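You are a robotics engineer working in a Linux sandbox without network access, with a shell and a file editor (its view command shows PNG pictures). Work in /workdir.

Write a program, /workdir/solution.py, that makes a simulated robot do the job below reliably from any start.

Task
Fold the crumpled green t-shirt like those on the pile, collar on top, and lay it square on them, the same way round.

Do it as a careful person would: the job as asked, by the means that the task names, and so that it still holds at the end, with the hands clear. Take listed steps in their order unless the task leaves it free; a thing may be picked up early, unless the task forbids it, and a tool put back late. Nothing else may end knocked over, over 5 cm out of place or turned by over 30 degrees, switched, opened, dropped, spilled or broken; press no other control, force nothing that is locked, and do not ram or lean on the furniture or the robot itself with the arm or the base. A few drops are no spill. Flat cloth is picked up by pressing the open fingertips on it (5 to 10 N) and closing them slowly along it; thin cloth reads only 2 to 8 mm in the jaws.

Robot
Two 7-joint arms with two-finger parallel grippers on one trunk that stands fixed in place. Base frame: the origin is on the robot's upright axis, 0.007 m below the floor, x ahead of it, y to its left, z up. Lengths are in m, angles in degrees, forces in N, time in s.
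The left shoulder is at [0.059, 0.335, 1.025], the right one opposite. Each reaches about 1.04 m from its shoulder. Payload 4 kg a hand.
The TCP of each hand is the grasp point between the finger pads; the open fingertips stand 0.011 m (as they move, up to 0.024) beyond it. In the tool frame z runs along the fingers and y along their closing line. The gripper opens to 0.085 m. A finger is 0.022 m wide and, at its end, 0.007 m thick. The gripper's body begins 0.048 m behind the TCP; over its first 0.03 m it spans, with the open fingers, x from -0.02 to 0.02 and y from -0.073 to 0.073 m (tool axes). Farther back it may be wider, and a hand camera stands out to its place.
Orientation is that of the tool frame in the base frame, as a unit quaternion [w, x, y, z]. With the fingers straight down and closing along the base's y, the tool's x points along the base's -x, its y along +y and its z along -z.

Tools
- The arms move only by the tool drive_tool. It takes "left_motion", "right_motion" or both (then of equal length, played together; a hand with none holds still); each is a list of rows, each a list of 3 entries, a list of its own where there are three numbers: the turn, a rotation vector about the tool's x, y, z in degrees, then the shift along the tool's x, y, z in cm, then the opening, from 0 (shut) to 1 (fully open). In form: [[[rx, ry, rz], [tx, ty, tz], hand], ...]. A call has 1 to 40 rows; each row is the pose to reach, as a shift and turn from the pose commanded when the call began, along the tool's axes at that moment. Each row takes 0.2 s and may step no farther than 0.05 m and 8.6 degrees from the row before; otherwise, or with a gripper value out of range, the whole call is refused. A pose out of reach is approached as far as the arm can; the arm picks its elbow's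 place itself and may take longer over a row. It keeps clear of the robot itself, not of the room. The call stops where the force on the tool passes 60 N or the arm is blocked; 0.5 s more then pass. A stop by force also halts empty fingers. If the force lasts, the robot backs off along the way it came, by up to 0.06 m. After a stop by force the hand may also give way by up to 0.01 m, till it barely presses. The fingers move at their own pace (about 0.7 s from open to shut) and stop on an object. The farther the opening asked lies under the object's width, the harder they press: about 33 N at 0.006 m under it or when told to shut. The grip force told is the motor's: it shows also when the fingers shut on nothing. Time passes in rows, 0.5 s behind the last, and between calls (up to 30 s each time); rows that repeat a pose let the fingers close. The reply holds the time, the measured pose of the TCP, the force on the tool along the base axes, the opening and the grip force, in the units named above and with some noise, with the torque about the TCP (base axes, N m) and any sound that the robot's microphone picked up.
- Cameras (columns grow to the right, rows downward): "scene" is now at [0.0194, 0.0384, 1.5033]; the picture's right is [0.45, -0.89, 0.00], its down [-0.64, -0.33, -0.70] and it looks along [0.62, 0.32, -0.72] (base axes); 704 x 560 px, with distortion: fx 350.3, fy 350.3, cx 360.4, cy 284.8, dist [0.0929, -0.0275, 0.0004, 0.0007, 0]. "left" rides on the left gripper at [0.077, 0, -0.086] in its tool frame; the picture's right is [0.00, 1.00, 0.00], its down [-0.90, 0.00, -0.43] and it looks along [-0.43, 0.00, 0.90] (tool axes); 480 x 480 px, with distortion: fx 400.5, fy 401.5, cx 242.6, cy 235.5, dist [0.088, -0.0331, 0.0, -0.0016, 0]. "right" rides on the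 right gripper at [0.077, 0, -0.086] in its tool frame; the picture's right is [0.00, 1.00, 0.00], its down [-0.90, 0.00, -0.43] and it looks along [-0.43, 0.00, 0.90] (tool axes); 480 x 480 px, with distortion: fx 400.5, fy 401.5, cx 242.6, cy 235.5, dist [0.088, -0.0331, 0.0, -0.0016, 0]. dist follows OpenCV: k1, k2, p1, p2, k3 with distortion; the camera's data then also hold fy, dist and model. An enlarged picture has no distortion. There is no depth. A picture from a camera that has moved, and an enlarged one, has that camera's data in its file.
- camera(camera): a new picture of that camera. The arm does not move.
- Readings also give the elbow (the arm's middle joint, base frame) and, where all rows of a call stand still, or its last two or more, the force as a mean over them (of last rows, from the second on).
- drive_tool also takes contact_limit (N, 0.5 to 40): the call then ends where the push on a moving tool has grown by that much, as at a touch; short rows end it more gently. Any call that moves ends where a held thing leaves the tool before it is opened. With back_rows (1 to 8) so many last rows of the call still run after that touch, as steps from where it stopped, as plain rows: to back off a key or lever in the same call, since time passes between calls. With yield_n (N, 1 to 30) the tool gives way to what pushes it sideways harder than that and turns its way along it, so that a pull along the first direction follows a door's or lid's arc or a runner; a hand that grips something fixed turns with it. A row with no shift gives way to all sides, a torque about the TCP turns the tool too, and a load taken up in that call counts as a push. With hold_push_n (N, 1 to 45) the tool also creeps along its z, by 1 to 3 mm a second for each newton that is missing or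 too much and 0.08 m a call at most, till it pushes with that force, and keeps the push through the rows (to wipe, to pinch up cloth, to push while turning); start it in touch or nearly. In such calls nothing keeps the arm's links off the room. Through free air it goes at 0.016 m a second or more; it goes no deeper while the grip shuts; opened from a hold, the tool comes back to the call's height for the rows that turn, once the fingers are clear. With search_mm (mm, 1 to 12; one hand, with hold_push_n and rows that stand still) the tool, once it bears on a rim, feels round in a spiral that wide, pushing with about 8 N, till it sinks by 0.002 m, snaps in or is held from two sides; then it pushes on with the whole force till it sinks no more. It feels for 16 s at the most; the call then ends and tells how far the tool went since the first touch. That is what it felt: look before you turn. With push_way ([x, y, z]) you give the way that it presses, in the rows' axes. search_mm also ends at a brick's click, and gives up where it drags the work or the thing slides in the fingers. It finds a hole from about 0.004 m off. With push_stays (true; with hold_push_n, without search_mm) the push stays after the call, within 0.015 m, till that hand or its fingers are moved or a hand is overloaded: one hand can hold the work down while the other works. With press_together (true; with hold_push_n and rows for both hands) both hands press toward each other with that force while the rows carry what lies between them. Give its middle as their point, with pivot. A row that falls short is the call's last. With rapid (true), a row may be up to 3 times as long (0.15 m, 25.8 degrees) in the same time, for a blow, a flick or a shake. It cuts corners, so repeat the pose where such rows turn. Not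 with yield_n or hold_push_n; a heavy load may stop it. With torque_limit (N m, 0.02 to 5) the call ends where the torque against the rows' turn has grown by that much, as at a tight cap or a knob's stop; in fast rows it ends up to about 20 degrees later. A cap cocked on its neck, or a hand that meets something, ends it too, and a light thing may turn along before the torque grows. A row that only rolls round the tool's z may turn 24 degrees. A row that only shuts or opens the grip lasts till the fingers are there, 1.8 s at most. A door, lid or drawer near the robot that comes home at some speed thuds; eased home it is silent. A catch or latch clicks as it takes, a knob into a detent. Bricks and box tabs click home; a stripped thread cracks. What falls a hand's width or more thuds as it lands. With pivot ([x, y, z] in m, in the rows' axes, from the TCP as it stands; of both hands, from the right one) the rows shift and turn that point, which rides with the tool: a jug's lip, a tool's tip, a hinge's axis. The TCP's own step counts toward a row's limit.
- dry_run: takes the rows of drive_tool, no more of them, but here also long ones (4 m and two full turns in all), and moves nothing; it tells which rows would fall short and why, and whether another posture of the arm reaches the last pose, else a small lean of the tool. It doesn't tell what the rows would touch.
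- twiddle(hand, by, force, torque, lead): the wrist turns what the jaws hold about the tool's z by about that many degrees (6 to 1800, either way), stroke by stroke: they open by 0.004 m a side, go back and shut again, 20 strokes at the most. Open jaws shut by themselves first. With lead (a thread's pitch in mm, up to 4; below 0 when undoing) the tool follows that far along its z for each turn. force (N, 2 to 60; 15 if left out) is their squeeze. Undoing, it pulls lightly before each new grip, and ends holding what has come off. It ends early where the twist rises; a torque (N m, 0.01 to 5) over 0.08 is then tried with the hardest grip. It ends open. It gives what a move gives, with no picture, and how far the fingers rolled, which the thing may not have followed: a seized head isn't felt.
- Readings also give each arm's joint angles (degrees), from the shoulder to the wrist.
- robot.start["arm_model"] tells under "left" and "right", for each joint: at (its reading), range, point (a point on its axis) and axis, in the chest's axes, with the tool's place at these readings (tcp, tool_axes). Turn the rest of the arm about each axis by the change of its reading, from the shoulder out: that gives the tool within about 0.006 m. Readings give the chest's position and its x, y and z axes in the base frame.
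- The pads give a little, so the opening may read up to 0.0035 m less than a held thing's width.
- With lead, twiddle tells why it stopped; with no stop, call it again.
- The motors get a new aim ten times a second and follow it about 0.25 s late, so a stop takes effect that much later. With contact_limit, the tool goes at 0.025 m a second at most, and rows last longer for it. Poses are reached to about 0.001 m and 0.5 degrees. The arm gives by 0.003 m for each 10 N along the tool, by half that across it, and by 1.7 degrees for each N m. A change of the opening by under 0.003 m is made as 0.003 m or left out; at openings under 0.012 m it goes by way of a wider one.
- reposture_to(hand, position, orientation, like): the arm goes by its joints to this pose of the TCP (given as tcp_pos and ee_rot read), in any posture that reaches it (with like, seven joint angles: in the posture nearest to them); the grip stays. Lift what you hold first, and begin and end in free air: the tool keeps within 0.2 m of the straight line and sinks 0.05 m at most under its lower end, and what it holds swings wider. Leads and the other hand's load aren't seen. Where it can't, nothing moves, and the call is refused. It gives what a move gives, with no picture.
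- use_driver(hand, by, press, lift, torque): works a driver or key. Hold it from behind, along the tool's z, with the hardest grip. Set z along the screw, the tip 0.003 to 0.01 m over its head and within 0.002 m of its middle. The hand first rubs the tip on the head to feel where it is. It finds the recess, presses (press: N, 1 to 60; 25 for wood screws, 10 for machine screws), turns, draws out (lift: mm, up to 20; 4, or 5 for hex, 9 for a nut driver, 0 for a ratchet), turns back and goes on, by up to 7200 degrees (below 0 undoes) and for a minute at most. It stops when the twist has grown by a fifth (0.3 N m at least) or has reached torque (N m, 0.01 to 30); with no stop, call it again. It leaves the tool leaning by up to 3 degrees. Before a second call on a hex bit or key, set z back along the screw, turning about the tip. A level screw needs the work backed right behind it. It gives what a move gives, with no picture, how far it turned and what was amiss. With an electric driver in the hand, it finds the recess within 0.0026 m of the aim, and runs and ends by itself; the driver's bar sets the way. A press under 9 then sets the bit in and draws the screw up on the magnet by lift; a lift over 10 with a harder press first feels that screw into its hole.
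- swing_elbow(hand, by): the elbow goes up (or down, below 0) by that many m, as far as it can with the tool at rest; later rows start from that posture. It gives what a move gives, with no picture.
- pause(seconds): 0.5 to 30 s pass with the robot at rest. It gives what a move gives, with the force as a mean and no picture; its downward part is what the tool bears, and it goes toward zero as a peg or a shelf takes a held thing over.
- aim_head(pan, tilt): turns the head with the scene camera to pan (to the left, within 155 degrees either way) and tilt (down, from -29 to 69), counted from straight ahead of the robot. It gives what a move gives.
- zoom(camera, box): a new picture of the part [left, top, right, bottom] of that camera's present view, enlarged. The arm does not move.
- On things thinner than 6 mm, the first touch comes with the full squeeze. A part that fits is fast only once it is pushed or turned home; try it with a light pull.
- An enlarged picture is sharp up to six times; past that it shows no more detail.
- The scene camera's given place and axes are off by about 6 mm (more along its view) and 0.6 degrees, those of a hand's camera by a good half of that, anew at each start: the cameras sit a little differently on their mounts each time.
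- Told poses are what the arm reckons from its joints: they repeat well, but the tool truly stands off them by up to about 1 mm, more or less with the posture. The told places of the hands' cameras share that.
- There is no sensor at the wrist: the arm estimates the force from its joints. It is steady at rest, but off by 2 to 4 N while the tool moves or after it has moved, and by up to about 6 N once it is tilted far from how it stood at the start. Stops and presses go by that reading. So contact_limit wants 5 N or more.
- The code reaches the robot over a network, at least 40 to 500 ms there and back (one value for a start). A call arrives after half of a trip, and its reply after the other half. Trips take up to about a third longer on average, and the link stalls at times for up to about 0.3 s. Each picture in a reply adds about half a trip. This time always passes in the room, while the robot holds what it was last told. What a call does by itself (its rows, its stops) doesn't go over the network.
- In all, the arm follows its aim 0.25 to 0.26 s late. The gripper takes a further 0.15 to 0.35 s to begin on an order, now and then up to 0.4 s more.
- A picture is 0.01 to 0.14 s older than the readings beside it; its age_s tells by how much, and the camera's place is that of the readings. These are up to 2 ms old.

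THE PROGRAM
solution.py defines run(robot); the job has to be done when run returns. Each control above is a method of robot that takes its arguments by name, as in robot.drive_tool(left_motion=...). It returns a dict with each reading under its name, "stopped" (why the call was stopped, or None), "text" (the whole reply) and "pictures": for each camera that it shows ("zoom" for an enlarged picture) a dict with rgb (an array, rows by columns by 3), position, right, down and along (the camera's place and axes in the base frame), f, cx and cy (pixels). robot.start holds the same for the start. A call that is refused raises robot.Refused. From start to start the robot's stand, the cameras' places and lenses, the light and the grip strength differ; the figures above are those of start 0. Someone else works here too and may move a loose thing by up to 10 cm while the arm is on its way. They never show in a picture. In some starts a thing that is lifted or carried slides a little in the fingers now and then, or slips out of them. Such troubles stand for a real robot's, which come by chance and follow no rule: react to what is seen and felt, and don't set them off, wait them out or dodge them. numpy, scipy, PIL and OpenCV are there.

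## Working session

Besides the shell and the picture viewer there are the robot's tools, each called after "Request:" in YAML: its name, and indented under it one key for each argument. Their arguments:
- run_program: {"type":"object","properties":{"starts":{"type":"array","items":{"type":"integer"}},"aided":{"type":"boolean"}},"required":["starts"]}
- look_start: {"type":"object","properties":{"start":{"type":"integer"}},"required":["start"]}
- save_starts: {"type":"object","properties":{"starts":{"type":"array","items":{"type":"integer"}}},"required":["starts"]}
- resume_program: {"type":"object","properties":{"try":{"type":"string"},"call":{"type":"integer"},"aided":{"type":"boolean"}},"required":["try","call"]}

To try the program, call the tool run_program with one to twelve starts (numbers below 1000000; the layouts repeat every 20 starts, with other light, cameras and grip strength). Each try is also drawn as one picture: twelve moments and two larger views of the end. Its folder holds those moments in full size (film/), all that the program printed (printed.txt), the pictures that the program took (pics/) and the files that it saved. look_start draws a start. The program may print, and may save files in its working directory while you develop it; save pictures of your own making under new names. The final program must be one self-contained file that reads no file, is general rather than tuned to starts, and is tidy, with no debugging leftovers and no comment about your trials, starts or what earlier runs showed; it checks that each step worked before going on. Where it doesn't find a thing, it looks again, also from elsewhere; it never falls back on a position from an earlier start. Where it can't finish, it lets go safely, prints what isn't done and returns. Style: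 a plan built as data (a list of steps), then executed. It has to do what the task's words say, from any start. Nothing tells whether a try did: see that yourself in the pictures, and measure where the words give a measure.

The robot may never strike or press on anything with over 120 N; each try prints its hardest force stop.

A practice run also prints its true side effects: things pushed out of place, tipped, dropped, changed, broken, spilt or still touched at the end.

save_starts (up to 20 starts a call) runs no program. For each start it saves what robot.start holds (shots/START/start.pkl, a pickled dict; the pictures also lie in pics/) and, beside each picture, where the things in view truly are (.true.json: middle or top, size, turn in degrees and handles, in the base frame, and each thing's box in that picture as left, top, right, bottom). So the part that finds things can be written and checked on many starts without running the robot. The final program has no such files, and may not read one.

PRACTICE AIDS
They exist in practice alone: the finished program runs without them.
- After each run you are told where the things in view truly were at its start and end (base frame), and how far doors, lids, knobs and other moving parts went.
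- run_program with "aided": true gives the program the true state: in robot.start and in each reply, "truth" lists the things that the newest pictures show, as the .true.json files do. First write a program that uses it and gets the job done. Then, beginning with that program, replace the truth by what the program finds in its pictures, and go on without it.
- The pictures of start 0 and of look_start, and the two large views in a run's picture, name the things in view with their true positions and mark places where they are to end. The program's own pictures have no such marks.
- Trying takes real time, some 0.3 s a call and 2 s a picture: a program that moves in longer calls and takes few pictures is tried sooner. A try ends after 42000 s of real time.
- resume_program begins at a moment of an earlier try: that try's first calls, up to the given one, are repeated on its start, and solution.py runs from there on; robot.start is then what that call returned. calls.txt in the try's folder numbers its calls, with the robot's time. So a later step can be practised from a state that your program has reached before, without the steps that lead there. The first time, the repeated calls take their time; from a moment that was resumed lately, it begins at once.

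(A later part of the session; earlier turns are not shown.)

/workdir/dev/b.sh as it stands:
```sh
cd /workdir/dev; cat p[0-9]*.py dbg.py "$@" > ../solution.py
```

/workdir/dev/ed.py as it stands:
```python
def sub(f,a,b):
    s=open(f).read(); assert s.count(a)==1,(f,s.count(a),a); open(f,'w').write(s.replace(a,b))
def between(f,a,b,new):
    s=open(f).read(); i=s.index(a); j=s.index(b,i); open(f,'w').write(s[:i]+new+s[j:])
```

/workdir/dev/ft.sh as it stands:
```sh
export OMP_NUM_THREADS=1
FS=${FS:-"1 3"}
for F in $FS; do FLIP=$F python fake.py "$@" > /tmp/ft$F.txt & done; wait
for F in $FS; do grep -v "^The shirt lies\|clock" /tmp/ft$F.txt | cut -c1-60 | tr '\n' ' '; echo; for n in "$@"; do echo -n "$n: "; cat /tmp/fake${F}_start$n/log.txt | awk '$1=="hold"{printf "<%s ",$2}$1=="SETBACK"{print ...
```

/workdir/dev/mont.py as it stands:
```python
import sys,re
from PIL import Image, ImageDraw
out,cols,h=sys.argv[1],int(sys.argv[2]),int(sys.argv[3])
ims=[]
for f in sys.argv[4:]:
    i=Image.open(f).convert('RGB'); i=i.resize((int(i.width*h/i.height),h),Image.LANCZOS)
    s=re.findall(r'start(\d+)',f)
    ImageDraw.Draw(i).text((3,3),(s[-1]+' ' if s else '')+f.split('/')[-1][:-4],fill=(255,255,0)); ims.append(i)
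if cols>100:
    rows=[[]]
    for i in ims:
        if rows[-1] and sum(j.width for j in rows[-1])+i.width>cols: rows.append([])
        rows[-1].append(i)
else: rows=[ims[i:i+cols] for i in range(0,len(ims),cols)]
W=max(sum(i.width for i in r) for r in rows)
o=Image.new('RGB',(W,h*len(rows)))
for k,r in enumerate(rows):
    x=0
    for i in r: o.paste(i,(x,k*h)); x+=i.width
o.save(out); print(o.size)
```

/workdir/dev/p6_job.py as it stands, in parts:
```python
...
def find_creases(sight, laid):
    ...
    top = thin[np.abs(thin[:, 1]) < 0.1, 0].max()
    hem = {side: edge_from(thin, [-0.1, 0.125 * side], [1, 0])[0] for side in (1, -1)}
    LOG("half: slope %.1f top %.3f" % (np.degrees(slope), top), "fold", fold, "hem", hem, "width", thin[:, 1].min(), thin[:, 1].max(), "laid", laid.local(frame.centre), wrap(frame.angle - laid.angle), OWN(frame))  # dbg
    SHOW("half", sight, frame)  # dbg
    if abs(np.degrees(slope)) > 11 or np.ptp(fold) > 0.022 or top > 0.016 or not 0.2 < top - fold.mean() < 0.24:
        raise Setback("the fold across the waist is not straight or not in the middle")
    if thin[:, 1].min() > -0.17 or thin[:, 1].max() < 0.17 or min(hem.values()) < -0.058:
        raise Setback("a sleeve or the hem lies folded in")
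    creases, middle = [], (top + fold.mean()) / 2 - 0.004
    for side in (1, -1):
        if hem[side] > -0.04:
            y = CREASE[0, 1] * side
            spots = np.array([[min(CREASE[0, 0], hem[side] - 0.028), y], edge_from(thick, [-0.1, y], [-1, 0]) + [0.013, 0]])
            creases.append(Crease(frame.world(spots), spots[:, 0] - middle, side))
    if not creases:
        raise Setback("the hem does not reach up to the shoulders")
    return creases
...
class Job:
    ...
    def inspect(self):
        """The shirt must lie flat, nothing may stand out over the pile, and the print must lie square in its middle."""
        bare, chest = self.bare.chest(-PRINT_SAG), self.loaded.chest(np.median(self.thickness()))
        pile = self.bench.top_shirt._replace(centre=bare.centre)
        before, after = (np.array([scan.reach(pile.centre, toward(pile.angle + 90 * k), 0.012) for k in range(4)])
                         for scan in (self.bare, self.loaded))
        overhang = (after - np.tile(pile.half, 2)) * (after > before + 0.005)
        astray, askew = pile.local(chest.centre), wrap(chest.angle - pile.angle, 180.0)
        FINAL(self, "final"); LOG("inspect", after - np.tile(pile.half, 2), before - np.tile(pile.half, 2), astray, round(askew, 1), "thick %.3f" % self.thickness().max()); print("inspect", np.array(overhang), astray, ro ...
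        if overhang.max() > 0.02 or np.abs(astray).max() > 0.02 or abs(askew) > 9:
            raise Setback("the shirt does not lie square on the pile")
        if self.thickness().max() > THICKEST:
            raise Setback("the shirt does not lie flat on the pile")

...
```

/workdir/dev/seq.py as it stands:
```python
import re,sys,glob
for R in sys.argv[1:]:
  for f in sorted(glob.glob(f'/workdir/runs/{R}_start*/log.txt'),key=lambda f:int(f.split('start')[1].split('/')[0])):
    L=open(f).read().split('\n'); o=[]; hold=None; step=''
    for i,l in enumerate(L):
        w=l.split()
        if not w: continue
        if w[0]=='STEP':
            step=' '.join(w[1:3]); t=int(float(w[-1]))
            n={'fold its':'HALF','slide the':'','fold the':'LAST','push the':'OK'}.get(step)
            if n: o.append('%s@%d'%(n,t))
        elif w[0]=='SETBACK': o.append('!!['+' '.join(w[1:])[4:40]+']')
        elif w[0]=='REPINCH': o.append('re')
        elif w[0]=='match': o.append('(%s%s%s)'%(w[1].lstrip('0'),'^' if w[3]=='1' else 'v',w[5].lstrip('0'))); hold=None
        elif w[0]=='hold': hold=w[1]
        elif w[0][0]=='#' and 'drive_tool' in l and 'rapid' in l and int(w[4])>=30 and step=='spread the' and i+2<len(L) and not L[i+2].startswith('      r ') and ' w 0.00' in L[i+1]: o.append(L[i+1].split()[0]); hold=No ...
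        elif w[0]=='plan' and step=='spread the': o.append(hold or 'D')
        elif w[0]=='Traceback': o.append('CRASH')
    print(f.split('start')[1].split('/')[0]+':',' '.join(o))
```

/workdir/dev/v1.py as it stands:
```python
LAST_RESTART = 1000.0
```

```bash
cd /workdir/runs; for f in 01[789]_start*/log.txt; do grep -h "^final\|^inspect" $f | tr '\n' ' ' | sed "s/final/\n${f%%/*}/g" | tr -s ' ' | cut -c1-230; done; echo
```

```text
017_start107 nearC [90 90] nearW [-105 80] farC [ 98 -107] farW [-93 -82] neck [108 4] h 46 inspect [ 0.008 0.005 -0.005 0.01 ] [0.005 0.001] 5.40066025715123 Lettering(frame=Rect(centre=array([0.804, 0.065]), angle=-130.223033891

017_start15 nearC [103 89] nearW [-104 88] farC [112 -94] farW [-98 -70] neck [113 3] h 47 inspect [ 0.011 0.001 -0.004 0.014] [ 0.015 -0.001] 3.0870765124329296 Lettering(frame=Rect(centre=array([ 0.814, -0.128]), angle=-170.1851

017_start2000 nearC [103 86] nearW [-102 79] farC [ 98 -118] farW [ -87 -125] neck [117 5] h 28 inspect [ 0.012 0.011 -0.001 0.018] [0.002 0.005] 3.7534428476072037 Lettering(frame=Rect(centre=array([0.888, 0.08 ]), angle=-123.786

017_start2001 nearC [101 85] nearW [-103 84] farC [ 94 -83] farW [-112 -84] neck [104 -5] h 33 inspect [0.008 0.004 0.01 0.001] [-0.004 0.004] -5.954199851151145 Lettering(frame=Rect(centre=array([ 0.623, -0.246]), angle=174.85736

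017_start2007 nearC [109 85] nearW [-104 88] farC [113 -89] farW [-97 -75] neck [100 2] h 35 inspect [ 0.008 0.002 -0.005 0.011] [-0.002 -0.004] 6.5295804202260115 Lettering(frame=Rect(centre=array([0.804, 0.12 ]), angle=-131.8758

017_start2008 nearC [110 81] nearW [-107 83] farC [ 82 -93] farW [-106 -90] neck [105 0] h 32 inspect [0.003 0.01 0.005 0.005] [-0.01 0.003] 0.8970996561204458 Lettering(frame=Rect(centre=array([ 0.709, -0.204]), angle=-170.607962

017_start2009 nearC [109 81] nearW [-105 85] farC [109 -81] farW [-105 -97] neck [97 1] h 41 inspect [-0.003 0.001 0.004 0.003] [-0.004 0.002] 0.6953911600421918 Lettering(frame=Rect(centre=array([ 0.64 , -0.222]), angle=-171.8595

017_start2014 nearC [95 88] nearW [-103 62] farC [102 -98] farW [-100 -93] neck [109 7] h 50 inspect [0.008 0.003 0.011 0.004] [ 0.004 -0.001] 0.2754921710318854 Lettering(frame=Rect(centre=array([ 0.649, -0.242]), angle=-178.6064

017_start2016 nearC [101 92] nearW [-113 81] farC [ 94 -102] farW [-112 -82] neck [97 11] h 39 inspect [-0.002 -0.002 0.005 0.011] [-0.008 0.001] 7.6746002099031045 Lettering(frame=Rect(centre=array([0.854, 0.046]), angle=-129.390

017_start2019 nearC [106 88] nearW [-88 76] farC [ 95 -93] farW [-94 -88] neck [116 -1] h 46 inspect [ 0.021 -0.003 -0.008 0.013] [ 0.022 -0.006] 3.6241575731561966 Lettering(frame=Rect(centre=array([ 0.766, -0.255]), angle=-170.6

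017_start47 nearC [93 92] nearW [-97 80] farC [ 90 -90] farW [-104 -90] neck [106 -1] h 35 inspect [0.006 0.002 0.004 0.006] [-0.001 -0.001] -1.1767759254881298 Lettering(frame=Rect(centre=array([ 0.633, -0.325]), angle=175.350383

018_start107 nearC [118 59] nearW [-175 91] farC [ 36 -84] farW [-175 91] neck [ 76 -29] h 38 seen 0.038 inspect [ 0.026 -0.001 0.061 0.053] [-0.004 -0.001] 5.5 thick 0.038 

018_start2009 nearC [83 97] nearW [-115 79] farC [115 -91] farW [-92 -81] neck [111 8] h 31 seen 0.032 inspect [ 0.017 0.009 -0.002 0.006] [0.009 0.004] 9.1 thick 0.032 

018_start2014 nearC [109 67] nearW [-106 84] farC [112 -73] farW [-97 -89] neck [103 2] h 33 seen 0.032 inspect [ 0.007 -0.003 -0.002 0.006] [-0.005 0.005] -3.5 thick 0.032 

018_start2019 nearC [123 62] nearW [-102 87] farC [ 112 -100] farW [-96 -87] neck [116 7] h 37 seen 0.034 inspect [0.02 0.01 0.002 0.007] [ 0.019 -0.002] -4.2 thick 0.034 

018_start3002 nearC [95 88] nearW [-109 85] farC [110 -91] farW [-90 -88] neck [105 18] h 29 seen 0.028 inspect [0.019 0.002 0.002 0.008] [0.006 0.001] -8.2 thick 0.028 

018_start3003 nearC [90 90] nearW [-103 72] farC [102 -93] farW [-101 -91] neck [105 -5] h 34 seen 0.032 inspect [ 0.014 -0.001 -0.004 0.007] [0.011 0.001] 3.1 thick 0.032 

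018_start3004 nearC [92 94] nearW [-103 79] farC [104 -97] farW [-92 -99] neck [112 6] h 32 seen 0.026 inspect [ 0.018 0.008 -0.004 0.006] [0.008 0.005] 5.3 thick 0.026 

018_start3005 nearC [88 84] nearW [-103 76] farC [ 97 -93] farW [-112 -91] neck [104 -17] h 35 seen 0.030 inspect [ 0.009 -0.006 0.01 0.03 ] [0.001 0.005] 5.7 thick 0.030 

018_start3006 nearC [98 89] nearW [-99 91] farC [105 -90] farW [-94 -82] neck [115 5] h 35 seen 0.032 inspect [ 0.016 -0.003 -0.006 0.009] [ 0.015 -0.004] -0.3 thick 0.032 

018_start3009 nearC [ 85 100] nearW [-106 82] farC [112 -81] farW [-167 -101] neck [109 7] h 37 seen 0.034 inspect [0.013 0.006 0.062 0.008] [ 0.008 -0.001] 4.3 thick 0.034 

019_start3000 nearC [109 92] nearW [-93 73] farC [ 95 -101] farW [-103 -90] neck [114 -16] h 30 seen 0.026 inspect [ 0.016 0. -0.009 0.014] [-0.004 -0.002 -0.009 0.006] [ 0.02 -0.008] -1.2 thick 0.026 

019_start3007 nearC [118 75] nearW [-96 75] farC [ 102 -111] farW [-107 -80] neck [118 -12] h 32 seen 0.032 inspect [ 0.015 -0.003 -0.009 0.022] [-0.007 -0.002 -0.008 0.007] [ 0.026 -0.005] 3.0 thick 0.032 

019_start3008 nearC [92 92] nearW [-97 84] farC [103 -90] farW [-103 -88] neck [103 -4] h 36 seen 0.034 inspect [0.004 0.003 0.003 0.011] [-0.001 -0.002 -0.008 0.007] [ 0.002 -0.002] -1.5 thick 0.034 

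019_start3010 nearC [113 79] nearW [-110 82] farC [115 -75] farW [-103 -94] neck [97 6] h 34 seen 0.032 inspect [0.005 0.001 0.003 0.007] [-0.004 -0.003 -0.009 0.004] [-0.006 -0.002] 3.2 thick 0.032 
019_start3010 nearC [ 96 101] nearW [-111 89] farC [ 91 -94] farW [-107 -86] neck [106 -2] h 34 seen 0.030 inspect [ 0.009 0.008 -0.003 0.004] [-0.002 -0.003 -0.008 0.002] [0.007 0.003] -1.2 thick 0.030 

019_start3011 nearC [113 85] nearW [-109 75] farC [ 88 -92] farW [-102 -94] neck [99 14] h 35 seen 0.028 inspect [ 0.004 -0. 0.003 0.01 ] [-0.004 -0.005 -0.007 0.006] [-0.004 -0.003] 7.7 thick 0.028 
019_start3011 nearC [107 94] nearW [-104 77] farC [116 -85] farW [-87 -90] neck [103 13] h 34 seen 0.034 inspect [ 0.015 0.008 -0.006 0.004] [-0. -0.004 -0.006 0.004] [0.002 0.004] 8.4 thick 0.034 

019_start3012 nearC [87 91] nearW [-107 77] farC [ 98 -99] farW [-107 -77] neck [104 -3] h 32 seen 0.028 inspect [ 0.011 -0.001 -0.005 0.01 ] [-0. -0.004 -0.004 -0.004] [ 0.004 -0.004] 2.6 thick 0.028 

019_start3013 nearC [109 97] nearW [-91 85] farC [103 -87] farW [-101 -91] neck [116 -1] h 36 seen 0.028 inspect [ 0.018 0.005 -0.006 0.004] [-0.001 -0.005 -0.007 0.004] [0.018 0.003] 0.5 thick 0.028 

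019_start3014 nearC [103 82] nearW [-105 79] farC [103 -84] farW [-103 -90] neck [101 1] h 37 seen 0.032 inspect [0.007 0. 0.001 0.006] [-0.001 -0.001 -0.007 0.007] [-0. 0.] 2.4 thick 0.032 

019_start3015 nearC [114 75] nearW [-105 84] farC [107 -85] farW [-97 -86] neck [94 14] h 37 seen 0.032 inspect [ 0.008 0.006 -0.002 0.01 ] [ 0.002 -0. -0.001 -0.006] [0.001 0.006] 0.2 thick 0.032 

019_start3016 nearC [97 93] nearW [-107 79] farC [ 96 -92] farW [-109 -88] neck [102 7] h 40 seen 0.032 inspect [ 0.007 -0.002 0.008 0.008] [-0.002 -0.005 -0.007 0.005] [ 0.009 -0.003] 3.2 thick 0.032 

019_start3017 nearC [111 80] nearW [-110 82] farC [ 99 -89] farW [-117 -70] neck [98 -6] h 37 seen 0.034 inspect [0. 0.001 0.004 0.005] [ 0. -0.003 -0.004 -0.004] [-0.004 -0.001] -0.3 thick 0.034 

019_start3019 nearC [107 93] nearW [-91 82] farC [111 -92] farW [-104 -83] neck [119 -13] h 29 seen 0.030 inspect [ 0.017 0.003 -0.01 0.014] [-0.002 -0.002 -0.008 0.008] [ 0.026 -0.009] -0.6 thick 0.030 
019_start3019 nearC [112 88] nearW [-102 75] farC [107 -96] farW [-99 -93] neck [118 9] h 31 seen 0.034 inspect [ 0.019 0.004 -0.004 0.011] [-0.003 -0.001 -0.007 0.004] [0.019 0.008] 3.0 thick 0.034 
```

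```bash
cd /workdir/dev; cat > t37.py <<'EOF'
import glob, re, numpy as np, sys
np.set_printoptions(precision=2, suppress=True, linewidth=200)
rows = []
for f in sorted(sum((glob.glob(f'/workdir/runs/{r}_start*/log.txt') for r in sys.argv[1:]), [])):
    lf = None
    for l in open(f):
        if l.startswith('last fold'): lf = l
        if l.startswith('half:'): hf = l
        if l.startswith('final nearC'): fin = l
        if l.startswith('inspect') and lf:
            A = lambda s: [np.array(x.split(), float) for x in re.findall(r'\[([-\d. e]+)\]', s)]
            le = A(lf[lf.index('leans'):]); c = A(fin); ins = A(l[:l.index('Lett')] if 'Lett' in l else l); ast = [a for a in ins if len(a) == 2][0]
            top = float(hf.split()[4]); fold = A(hf)[0].mean()
            if abs(c[1][0]) > 140 or abs(c[3][0]) > 140: continue
            rows.append([le[0][0], le[0][2], le[2][0], le[2][2], 1000 * ast[0], c[4][0], min(c[1][0], c[3][0]), 1000 * ins[0][0], 1000 * ins[0][2], 1000 * top, 1000 * fold]); print(f.split('/')[3].replace('_start', ' ').ljust(9), np.int32(rows[-1]))
R = np.array(rows); X = np.c_[np.ones(len(R)), R[:, :2].mean(1), R[:, 2:4].mean(1)]
for name, y in (('astray', R[:, 4]), ('truth mid', (R[:, 5] + R[:, 6]) / 2), ('seen mid', (R[:, 7] - R[:, 8]) / 2)):
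    for cols in ([0], [0, 1], [0, 2], [0, 1, 2]):
        k = np.linalg.lstsq(X[:, cols], y, rcond=None)[0]; print(name, cols, k, 'sd %.1f' % np.std(y - X[:, cols] @ k))
EOF
python t37.py 017 018 019
```

```text
017 107   [  -9   21  -23    0    5  108 -105    8   -5   10 -220]
017 15    [  18   45   15   20   15  113 -104   11   -4   -4 -228]
017 2000  [   0   27   -8   23    2  117 -102   12   -1    8 -221]
017 2001  [   0   27    0   26   -4  104 -112    8   10    7 -227]
017 2007  [   0   27  -16    9   -2  100 -104    8   -5    9 -217]
017 2008  [   0   27    5   29  -10  105 -107    3    5   16 -218]
017 2009  [   0   27    0   25   -4   97 -105   -3    4   -2 -216]
017 2014  [  -9   18    0   27    4  109 -103    8   11    1 -223]
017 2016  [   0   24    0   31   -8   97 -113   -2    5    6 -217]
017 2019  [   8   27   11   32   22  116  -94   21   -8   -3 -226]
017 47    [   3   27    0   29   -1  106 -104    6    4   14 -216]
018 2009  [  -8   18   -1    8    9  111 -115   17   -2   -7 -231]
018 2014  [   3   27    0   26   -5  103 -106    7   -2   13 -214]
018 2019  [   8   27   18   26   19  116 -102   20    2    4 -226]
018 3002  [  -9   27    0   22    6  105 -109   19    2    5 -222]
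018 3003  [   0   24  -16   12   11  105 -103   14   -4   -1 -223]
018 3004  [   0   27  -24    8    8  112 -103   18   -4   11 -216]
018 3005  [   0   27    0   32    1  104 -112    9   10    5 -218]
018 3006  [   3   18    0   23   15  115  -99   16   -6    4 -223]
019 3000  [  16   27    6   30   20  114 -103   16   -9    5 -227]
019 3007  [  30   45   44    0   26  118 -107   15   -9   -4 -239]
019 3008  [  12   38    0   28    2  103 -103    4    3    0 -219]
019 3010  [   0   27    0   29   -6   97 -110    5    3    8 -215]
019 3010  [   6   27    0   25    7  106 -111    9   -3    1 -227]
019 3011  [  -9   27    0   27   -4   99 -109    4    3    6 -214]
019 3011  [ -27    0    7   16    2  103 -104   15   -6   -8 -221]
019 3012  [   0   30  -16   13    4  104 -107   11   -5    9 -222]
019 3013  [   5   18    0   22   18  116 -101   18   -6   -2 -228]
019 3014  [   6   27    0   28    0  101 -105    7    1    7 -216]
019 3015  [   0   30  -24    7    1   94 -105    8   -2    7 -211]
019 3016  [   9   27    0   33    9  102 -109    7    8    0 -231]
019 3017  [   0   27  -16    9   -4   98 -117    0    4    5 -218]
019 3019  [  22   27   16   32   26  119 -104   17  -10   -9 -236]
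019 3019  [  15   38    8   32   19  118 -102   19   -4   -4 -234]
astray [0] [5.97] sd 9.9
astray [0, 1] [-1.9   0.53] sd 8.8
astray [0, 2] [2.29 0.35] sd 9.3
astray [0, 1, 2] [-2.71  0.46  0.19] sd 8.6
truth mid [0] [0.53] sd 5.2
truth mid [0, 1] [-2.2   0.19] sd 4.9
truth mid [0, 2] [-1.35  0.18] sd 4.9
truth mid [0, 1, 2] [-2.78  0.13  0.13] sd 4.8
seen mid [0] [5.51] sd 5.4
seen mid [0, 1] [4.04 0.1 ] sd 5.3
seen mid [0, 2] [5.36 0.01] sd 5.4
seen mid [0, 1, 2] [ 4.15  0.11 -0.02] sd 5.3
```

```bash
cd /workdir/dev; cat > /tmp/e.py <<'EOF'
from ed import *
sub('p6_job.py', '(top + fold.mean()) / 2 - 0.004', '(top + fold.mean()) / 2 - 0.001')
sub('p6_job.py', 'np.abs(astray).max() > 0.02 or', 'np.any(np.abs(astray) > [0.03, 0.02]) or')
EOF
PYTHONPATH=. python /tmp/e.py; sh b.sh v1.py; FS="0 3" sh ft.sh 0 1 | cut -c1-200
```

```text
inspect [-0. -0. -0. -0.] [0. 0.] 0 0.042 inspect [-0. -0. -0. -0.] [0. 0.] 0 0.042 
0: #0 c106 sk0 g0 T0 t0 @-48 | <top #0 c118 sk-24 g18 T40 t1 @-72 | #0 c217 sk48 g25 T25 t3 @0 | @2 | LF c92 g34 sw1 T25 s1 -0.224] push 0 lean short 0.152 push 0 lean short 0.034 
1: #0 c44 sk0 g0 T0 t0 @2 | <top #0 c57 sk0 g3 T40 t0 @2 | #0 c150 sk-32 g15 T25 t2 @-30 | @2 | LF c120 g69 sw31 T25 s-1 0.076] push 0 lean short 0.451 
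inspect [-0. -0. -0. -0.] [0. 0.] 0 0.042 inspect [-0. -0. -0. -0.] [0. 0.] 0 0.042 
0: #0 c106 sk0 g0 T0 t0 @-48 | <top t1 <side #3 c387 sk-24 g21 T0 t0 @2 | <top t0 #0 c300 sk48 g118 T25 t3 @0 | @2 | LF c99 g32 sw1 T25 s1 -0.273] push 0 lean short 0.101 
1: #0 c44 sk0 g0 T0 t0 @2 | <top #51 c331 sk-80 g3 T0 t2 @102 | #2 c245 sk-40 g85 T25 t3 @142 | @2 | LF c128 g67 sw-141 T25 s1 0.026] push 0 lean short 0.401 
```

Request:
run_program:
  starts: [3007,5030,3012,5014,5008,5010,5000,5001,5003,5007,5016,5019]
  aided: true

```text
start 3007: the program ran to its end; ended at 416 s after 168 calls; force stops 0; side effects: none; picture: runs/022_start3007/film.png
truly, at the start (base frame, m): green t-shirt middle [0.871, -0.019, 0.775], its own corners (two of the hem, then the upper outer ends) [[0.837, -0.004, 0.747], [0.852, 0.053, 0.747], [0.83, 0.017, 0.768], [0.905, -0.021, 0.747]], the middle of its top edge [0.91, 0.042, 0.748], 21% lying open; folded green t-shirt middle [0.821, -0.389, 0.776], turned -94.0 degrees
truly, at the end (base frame, m): green t-shirt middle [0.813, -0.4, 0.797], its own corners (two of the hem, then the upper outer ends) [[0.897, -0.371, 0.79], [0.882, -0.425, 0.79], [0.85, -0.372, 0.788], [0.854, -0.431, 0.799]], the middle of its top edge [0.933, -0.395, 0.788], 31% lying open; pepper packet middle [0.184, -0.699, 0.801], turned -6.0 degrees; salt packet middle [0.179, -0.695, 0.797], turned -2.0 degrees; pepper packet middle [0.177, -0.703, 0.793], turned -2.0 degrees; packet caddy middle [0.179, -0.699, 0.795], turned -5.0 degrees; salt packet middle [0.184, -0.703, 0.789], turned -4.0 degrees; salt packet middle [0.176, -0.701, 0.781], turned -9.0 degrees
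inspect [0.01  0.005 0.002 0.018] [0.009 0.002] 4 0.034
The shirt lies folded on the pile.

start 5030: the program ran to its end; ended at 539 s after 198 calls; force stops 0; side effects: none; picture: runs/022_start5030/film.png
truly, at the start (base frame, m): green t-shirt middle [0.903, -0.026, 0.768], its own corners (two of the hem, then the upper outer ends) [[0.869, -0.012, 0.74], [0.881, 0.045, 0.74], [0.861, 0.009, 0.761], [0.938, -0.027, 0.74]], the middle of its top edge [0.94, 0.037, 0.741], 21% lying open
truly, at the end (base frame, m): green t-shirt middle [0.875, -0.407, 0.791], its own corners (two of the hem, then the upper outer ends) [[0.961, -0.386, 0.784], [0.938, -0.427, 0.796], [0.872, -0.367, 0.79], [0.922, -0.436, 0.781]], the middle of its top edge [0.99, -0.414, 0.774], 28% lying open; pepper packet middle [0.244, -0.733, 0.794], turned -4.0 degrees; salt packet middle [0.239, -0.729, 0.79], turned 0.0 degrees; pepper packet middle [0.237, -0.737, 0.786], turned 0.0 degrees; packet caddy middle [0.239, -0.733, 0.788], turned -3.0 degrees; salt packet middle [0.244, -0.737, 0.782], turned -1.0 degrees; croissant middle [0.368, -0.925, 0.792]
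Trying again, since the hands cannot take the shirt to the pile from where it lies.
inspect [ 0.014 -0.    -0.     0.013] [ 0.027 -0.013] -2 0.034
The shirt lies folded on the pile.

start 3012: the program ran to its end; ended at 301 s after 111 calls; force stops 0; side effects: none; picture: runs/022_start3012/film.png
truly, at the start (base frame, m): green t-shirt middle [0.673, 0.373, 0.769], its own corners (two of the hem, then the upper outer ends) [[0.642, 0.354, 0.74], [0.603, 0.398, 0.741], [0.62, 0.36, 0.762], [0.695, 0.4, 0.741]], the middle of its top edge [0.645, 0.44, 0.742], 21% lying open
truly, at the end (base frame, m): green t-shirt middle [0.931, 0.11, 0.791], its own corners (two of the hem, then the upper outer ends) [[0.989, 0.197, 0.783], [1.031, 0.166, 0.782], [0.923, 0.161, 0.782], [0.98, 0.104, 0.791]], the middle of its top edge [0.998, 0.195, 0.787], 29% lying open; juice bottle middle [-0.019, 0.859, 0.787], turned -39.0 degrees
inspect [0.    0.    0.004 0.006] [-0.008 -0.   ] 7 0.028
The shirt lies folded on the pile.

start 5014: the program ran to its end; ended at 367 s after 140 calls; force stops 0; side effects: none; picture: runs/022_start5014/film.png
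truly, at the start (base frame, m): green t-shirt middle [0.709, -0.269, 0.77], its own corners (two of the hem, then the upper outer ends) [[0.674, -0.258, 0.741], [0.683, -0.199, 0.742], [0.664, -0.237, 0.763], [0.743, -0.268, 0.741]], the middle of its top edge [0.742, -0.205, 0.742], 21% lying open
truly, at the end (base frame, m): green t-shirt middle [0.668, -0.655, 0.793], its own corners (two of the hem, then the upper outer ends) [[0.754, -0.665, 0.783], [0.759, -0.676, 0.785], [0.695, -0.607, 0.796], [0.692, -0.68, 0.782]], the middle of its top edge [0.786, -0.646, 0.785], 27% lying open; egg rest middle [0.566, 0.644, 0.745], turned -90.0 degrees
inspect [ 0.    -0.     0.007  0.   ] [-0.003  0.002] 2 0.032
The shirt lies folded on the pile.

start 5008: the program ran to its end; ended at 342 s after 127 calls; force stops 0; side effects: none; picture: runs/022_start5008/film.png
truly, at the start (base frame, m): green t-shirt middle [0.669, 0.342, 0.763], its own corners (two of the hem, then the upper outer ends) [[0.638, 0.322, 0.735], [0.599, 0.366, 0.735], [0.616, 0.328, 0.756], [0.69, 0.369, 0.735]], the middle of its top edge [0.64, 0.408, 0.736], 21% lying open
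truly, at the end (base frame, m): green t-shirt middle [0.93, 0.087, 0.786], its own corners (two of the hem, then the upper outer ends) [[0.975, 0.175, 0.779], [1.036, 0.133, 0.776], [0.944, 0.134, 0.776], [0.97, 0.074, 0.783]], the middle of its top edge [0.987, 0.18, 0.784], 29% lying open; juice bottle middle [-0.025, 0.825, 0.781], turned -39.0 degrees
inspect [0.    0.003 0.    0.012] [-0.001  0.006] 8 0.030
The shirt lies folded on the pile.

start 5010: the program ran to its end; ended at 282 s after 103 calls; force stops 0; side effects: none; picture: runs/022_start5010/film.png
truly, at the start (base frame, m): green t-shirt middle [0.708, 0.083, 0.761], its own corners (two of the hem, then the upper outer ends) [[0.674, 0.096, 0.733], [0.686, 0.154, 0.733], [0.665, 0.118, 0.754], [0.742, 0.082, 0.733]], the middle of its top edge [0.744, 0.146, 0.734], 21% lying open; folded green t-shirt middle [0.673, -0.289, 0.763], turned -91.0 degrees; folded green t-shirt middle [0.683, -0.297, 0.741], turned -94.0 degrees
truly, at the end (base frame, m): green t-shirt middle [0.658, -0.294, 0.785], its own corners (two of the hem, then the upper outer ends) [[0.763, -0.286, 0.775], [0.716, -0.343, 0.782], [0.693, -0.269, 0.789], [0.654, -0.329, 0.774]], the middle of its top edge [0.769, -0.28, 0.781], 28% lying open; croissant middle [0.173, -0.816, 0.785]; pepper packet middle [0.048, -0.624, 0.787], turned -4.0 degrees; salt packet middle [0.043, -0.62, 0.783], turned 0.0 degrees; salt packet middle [0.049, -0.628, 0.775], turned -1.0 degrees; pepper packet middle [0.042, -0.628, 0.779], turned 0.0 degrees; packet caddy middle [0.044, -0.624, 0.781], turned -3.0 degrees; salt packet middle [0.041, -0.626, 0.767], turned -7.0 degrees
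inspect [0.005 0.008 0.007 0.   ] [-0.004  0.006] 6 0.030
The shirt lies folded on the pile.

start 5000: the program ran to its end; ended at 365 s after 137 calls; force stops 0; side effects: none; picture: runs/022_start5000/film.png
truly, at the start (base frame, m): green t-shirt middle [0.694, 0.309, 0.767], its own corners (two of the hem, then the upper outer ends) [[0.662, 0.291, 0.738], [0.626, 0.337, 0.739], [0.641, 0.298, 0.76], [0.717, 0.335, 0.738]], the middle of its top edge [0.67, 0.377, 0.739], 21% lying open
truly, at the end (base frame, m): green t-shirt middle [0.964, 0.04, 0.79], its own corners (two of the hem, then the upper outer ends) [[1.014, 0.128, 0.78], [1.066, 0.092, 0.78], [0.961, 0.09, 0.779], [1.006, 0.026, 0.788]], the middle of its top edge [1.034, 0.126, 0.786], 28% lying open; juice bottle middle [0.031, 0.833, 0.785], turned -42.0 degrees
inspect [ 0.016 -0.    -0.     0.012] [ 0.01  -0.001] -1 0.030
The shirt lies folded on the pile.

start 5001: the program ran to its end; ended at 345 s after 131 calls; force stops 0; side effects: none; picture: runs/022_start5001/film.png
truly, at the start (base frame, m): green t-shirt middle [0.694, -0.329, 0.764], its own corners (two of the hem, then the upper outer ends) [[0.66, -0.316, 0.736], [0.672, -0.259, 0.736], [0.651, -0.295, 0.757], [0.728, -0.331, 0.736]], the middle of its top edge [0.73, -0.267, 0.737], 21% lying open; folded green t-shirt middle [0.659, -0.701, 0.766], turned -91.0 degrees
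truly, at the end (base frame, m): green t-shirt middle [0.638, -0.707, 0.788], its own corners (two of the hem, then the upper outer ends) [[0.731, -0.721, 0.777], [0.73, -0.744, 0.778], [0.66, -0.666, 0.787], [0.654, -0.746, 0.777]], the middle of its top edge [0.752, -0.709, 0.778], 28% lying open
inspect [ 0.007  0.    -0.002  0.   ] [0.006 0.003] 3 0.034
The shirt lies folded on the pile.

start 5003: the program ran to its end; ended at 742 s after 282 calls; force stops 0; side effects: none; picture: runs/022_start5003/film.png
truly, at the start (base frame, m): green t-shirt middle [0.668, 0.363, 0.776], its own corners (two of the hem, then the upper outer ends) [[0.637, 0.343, 0.748], [0.598, 0.387, 0.748], [0.615, 0.349, 0.77], [0.69, 0.39, 0.748]], the middle of its top edge [0.64, 0.429, 0.749], 21% lying open
truly, at the end (base frame, m): green t-shirt middle [0.942, 0.104, 0.798], its own corners (two of the hem, then the upper outer ends) [[0.978, 0.207, 0.79], [1.017, 0.161, 0.789], [0.958, 0.158, 0.789], [0.976, 0.081, 0.798]], the middle of its top edge [0.996, 0.199, 0.794], 28% lying open; juice bottle middle [-0.023, 0.851, 0.795], turned -39.0 degrees
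Trying again, since the fingers get too little cloth.
inspect [ 0.    -0.     0.009  0.008] [-0.004 -0.002] 9 0.034
Trying again, since the shirt does not lie square on the pile.
Trying again, since the arms would be in each other's way.
Trying again, since the arms would be in each other's way.
Trying again, since the fold across the waist is not straight or not in the middle.
inspect [ 0.01  -0.    -0.     0.012] [0.007 0.   ] 6 0.032
The shirt lies folded on the pile.

start 5007: the program ran to its end; ended at 640 s after 232 calls; force stops 0; side effects: none; picture: runs/022_start5007/film.png
truly, at the start (base frame, m): green t-shirt middle [0.611, 0.391, 0.765], its own corners (two of the hem, then the upper outer ends) [[0.577, 0.377, 0.737], [0.547, 0.428, 0.737], [0.557, 0.387, 0.758], [0.637, 0.413, 0.737]], the middle of its top edge [0.596, 0.461, 0.738], 21% lying open
truly, at the end (base frame, m): green t-shirt middle [0.834, 0.085, 0.787], its own corners (two of the hem, then the upper outer ends) [[0.887, 0.173, 0.781], [0.933, 0.132, 0.778], [0.829, 0.132, 0.778], [0.879, 0.069, 0.787]], the middle of its top edge [0.916, 0.157, 0.782], 29% lying open
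Trying again, since the fold across the waist is not straight or not in the middle.
inspect [ 0.     0.    -0.     0.023] [-0.     0.002] 4 0.028
Trying again, since the shirt does not lie square on the pile.
inspect [0.005 0.    0.    0.01 ] [-0.001 -0.002] 1 0.028
The shirt lies folded on the pile.

start 5016: the program ran to its end; ended at 286 s after 112 calls; force stops 0; side effects: none; picture: runs/022_start5016/film.png
truly, at the start (base frame, m): green t-shirt middle [0.744, 0.254, 0.778], its own corners (two of the hem, then the upper outer ends) [[0.71, 0.24, 0.75], [0.68, 0.291, 0.75], [0.69, 0.25, 0.772], [0.77, 0.276, 0.75]], the middle of its top edge [0.729, 0.324, 0.751], 21% lying open
truly, at the end (base frame, m): green t-shirt middle [0.971, -0.056, 0.801], its own corners (two of the hem, then the upper outer ends) [[1.03, 0.041, 0.792], [1.04, -0.01, 0.792], [0.971, 0.002, 0.791], [1.005, -0.084, 0.801]], the middle of its top edge [1.048, 0.023, 0.796], 28% lying open
inspect [ 0.005 -0.    -0.     0.009] [-0.001 -0.005] 4 0.032
The shirt lies folded on the pile.

start 5019: the program ran to its end; ended at 337 s after 141 calls; force stops 0; side effects: none; picture: runs/022_start5019/film.png
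truly, at the start (base frame, m): green t-shirt middle [0.759, 0.028, 0.774], its own corners (two of the hem, then the upper outer ends) [[0.723, 0.036, 0.745], [0.728, 0.095, 0.746], [0.712, 0.056, 0.767], [0.793, 0.03, 0.746]], the middle of its top edge [0.787, 0.094, 0.747], 21% lying open; folded green t-shirt middle [0.769, -0.346, 0.775], turned -84.0 degrees; folded green t-shirt middle [0.78, -0.353, 0.754], turned -87.0 degrees
truly, at the end (base frame, m): green t-shirt middle [0.773, -0.35, 0.798], its own corners (two of the hem, then the upper outer ends) [[0.869, -0.337, 0.787], [0.827, -0.368, 0.804], [0.784, -0.315, 0.794], [0.808, -0.379, 0.787]], the middle of its top edge [0.884, -0.335, 0.784], 27% lying open; pepper packet middle [0.19, -0.754, 0.8], turned 3.0 degrees; salt packet middle [0.184, -0.751, 0.796], turned 7.0 degrees; pepper packet middle [0.184, -0.759, 0.792], turned 7.0 degrees; packet caddy middle [0.185, -0.755, 0.794], turned 4.0 degrees; salt packet middle [0.19, -0.758, 0.788], turned 6.0 degrees
inspect [ 0.019 -0.    -0.     0.013] [ 0.017 -0.01 ] 2 0.032
The shirt lies folded on the pile.
```

```bash
cd /workdir/dev; python seq.py 022 | cut -c1-700; cd ../runs; for f in 022_start*/log.txt; do grep -h "^final\|^inspect" $f | tr '\n' ' ' | sed "s/final/\n${f%%/*}/g" | tr -s ' ' | cut -c10-230; done | grep .; fs=""; for d in 022_start*; do for k in $(ls $d/d*_final.jpg); do cp $k /tmp/${d#022_start}_$(basename $k); fs="$fs /tmp/${d#022_start}_$(basename $k)"; done; done; python ../dev/mont.py /tmp/m.jpg 5 400 $fs
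```

```text
3007: (.36v.27) l l D (.85v.63) l l D (.38v.34) l D (.92v.76) top (1.09^.87) HALF@242 LAST@303 re OK@380
3012: (.41v.27) l l l D (1.01v.78) top (1.34^.82) HALF@169 LAST@237 OK@287
5000: (.42v.26) l l l D (.84v.67) top (1.09^.72) hem (1.35^.96) top (1.56^.98) HALF@217 LAST@281 re OK@339
5001: (.40v.27) r l r l D (1.14^.79) side (1.59^1.01) top (.98^.91) HALF@222 LAST@280 OK@326
5003: (.41v.27) l l D (1.02^.64) side (1.28^.99) HALF@139 re re re !![fingers get too little cloth] (1.57^.93) side (1.47^1.03) HALF@208 LAST@269 !![shirt does not lie square on the pil] (.34^.30) l l D (.85v.75) side re re !![arms would be in each other's way] (.77v.93) side !![arms would be in each other's way] (1.35^.93) side (1.83^1.01) HALF@536 re re !![fold across the waist is not straigh] (.71^.52) top (1.18^.98) HALF@622 LAST@685 OK@729
5007: (.38v.26) l l D (.89v.85) side (1.64^.97) HALF@159 re !![fold across the waist is not straigh] (.65^.50) top (1.26^.95) HALF@234 LAST@284 !![shirt does not lie square on the pil] (.34^.42) l D (.97^.75) side (1.42^.98) top (1.22^1.00) HALF@508 LAST@558 OK@638
5008: (.43v.26) l l D (.55^.48) hem (.78^.66) hem (1.42^.93) top (1.51^.97) HALF@203 LAST@269 re OK@328
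5010: (.35v.25) r l D (1.05^.73) top (1.27^.91) HALF@150 LAST@221 OK@267
5014: (.40v.27) r l D (.38^.51) r l D (.41v.47) r D (.98v.74) top (1.10^.84) HALF@237 LAST@299 OK@349
5016: (.41v.27) r l D (1.05^.77) side (1.46^.99) HALF@139 LAST@202 OK@249
5019: (.36v.26) r l D (.59v.50) side (1.06v.85) top (1.09^.87) HALF@169 LAST@230 re OK@314
5030: (.35v.28) l l D (.73v.60) l l D (1.10v.73) top (1.03^.86) HALF@205 !![hands cannot take the shirt to the p] (.73^.55) l l D (.33v.38) l D (1.10v.81) top (1.10^.83) HALF@370 LAST@435 re re OK@502
3007 nearC [97 98] nearW [-108 82] farC [ 97 -101] farW [-109 -91] neck [111 2] h 31 seen 0.034 inspect [0.01 0.005 0.002 0.018] [-0.008 -0.003 -0.008 0.006] [0.009 0.002] 3.8 thick 0.034 
3012 nearC [97 82] nearW [-109 88] farC [ 96 -94] farW [-108 -90] neck [97 0] h 28 seen 0.028 inspect [0.001 0.001 0.004 0.006] [ 0. -0.004 -0.005 -0.004] [-0.008 -0. ] 6.5 thick 0.028 
5000 nearC [99 86] nearW [-94 82] farC [109 -83] farW [-93 -91] neck [111 0] h 36 seen 0.030 inspect [ 0.016 -0.001 -0.003 0.012] [-0.001 -0.002 -0.003 -0.006] [ 0.01 -0.001] -1.2 thick 0.030 
5001 nearC [98 94] nearW [-105 76] farC [ 94 -92] farW [-99 -96] neck [107 4] h 37 seen 0.034 inspect [ 0.007 0. -0.002 0.005] [-0.003 -0.004 -0.01 0.004] [0.006 0.003] 2.6 thick 0.034 
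5003 nearC [94 78] nearW [-123 82] farC [ 98 -100] farW [-103 -82] neck [100 14] h 34 seen 0.034 inspect [ 0.004 -0.001 0.009 0.008] [-0.001 -0.005 -0.005 -0.004] [-0.004 -0.002] 9.2 thick 0.034 
5003 nearC [103 89] nearW [-103 87] farC [ 100 -103] farW [ -93 -101] neck [104 12] h 28 seen 0.032 inspect [ 0.01 -0.001 -0.004 0.012] [-0.002 -0.003 -0.004 -0.008] [0.007 0. ] 6.4 thick 0.032 
5007 nearC [102 76] nearW [-107 83] farC [ 83 -104] farW [ -92 -112] neck [94 26] h 29 seen 0.028 inspect [ 0.001 0.002 -0.004 0.023] [-0.003 0. -0.004 -0.005] [-0. 0.002] 4.3 thick 0.028 
5007 nearC [88 92] nearW [-113 84] farC [106 -89] farW [-109 -90] neck [100 -3] h 25 seen 0.028 inspect [0.005 0.004 0. 0.01 ] [-0.004 -0. -0.004 -0.005] [-0.001 -0.002] 0.5 thick 0.028 
5008 nearC [100 82] nearW [-104 86] farC [101 -93] farW [-103 -93] neck [101 12] h 34 seen 0.030 inspect [0.006 0.003 0.001 0.012] [ 0.002 -0.004 -0.003 -0.004] [-0.001 0.006] 8.1 thick 0.030 
5010 nearC [102 88] nearW [-110 81] farC [ 87 -91] farW [-112 -86] neck [96 16] h 40 seen 0.030 inspect [0.005 0.008 0.007 0.008] [-0.001 -0.001 -0.006 0.007] [-0.004 0.006] 6.0 thick 0.030 
5014 nearC [94 79] nearW [-114 73] farC [ 86 -93] farW [-116 -92] neck [102 1] h 37 seen 0.032 inspect [ 0.002 -0.004 0.007 0.006] [-0.003 -0.004 -0.01 0.004] [-0.003 0.002] 2.5 thick 0.032 
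5016 nearC [106 81] nearW [-111 78] farC [ 96 -96] farW [-111 -91] neck [98 2] h 34 seen 0.032 inspect [ 0.005 -0.001 -0.003 0.009] [-0.002 -0.002 -0.004 -0.008] [-0.001 -0.005] 3.9 thick 0.032 
5019 nearC [112 74] nearW [-80 74] farC [105 -88] farW [-98 -90] neck [116 -10] h 33 seen 0.032 inspect [ 0.019 -0.002 -0.01 0.013] [-0.004 -0.003 -0.011 0.006] [ 0.017 -0.01 ] 1.6 thick 0.032 
5030 nearC [118 84] nearW [-89 81] farC [103 -94] farW [-107 -91] neck [118 -17] h 36 seen 0.034 inspect [ 0.014 -0.004 -0.004 0.013] [-0.011 -0.004 -0.005 0.008] [ 0.027 -0.013] -1.6 thick 0.034 
(1786, 1200)
```

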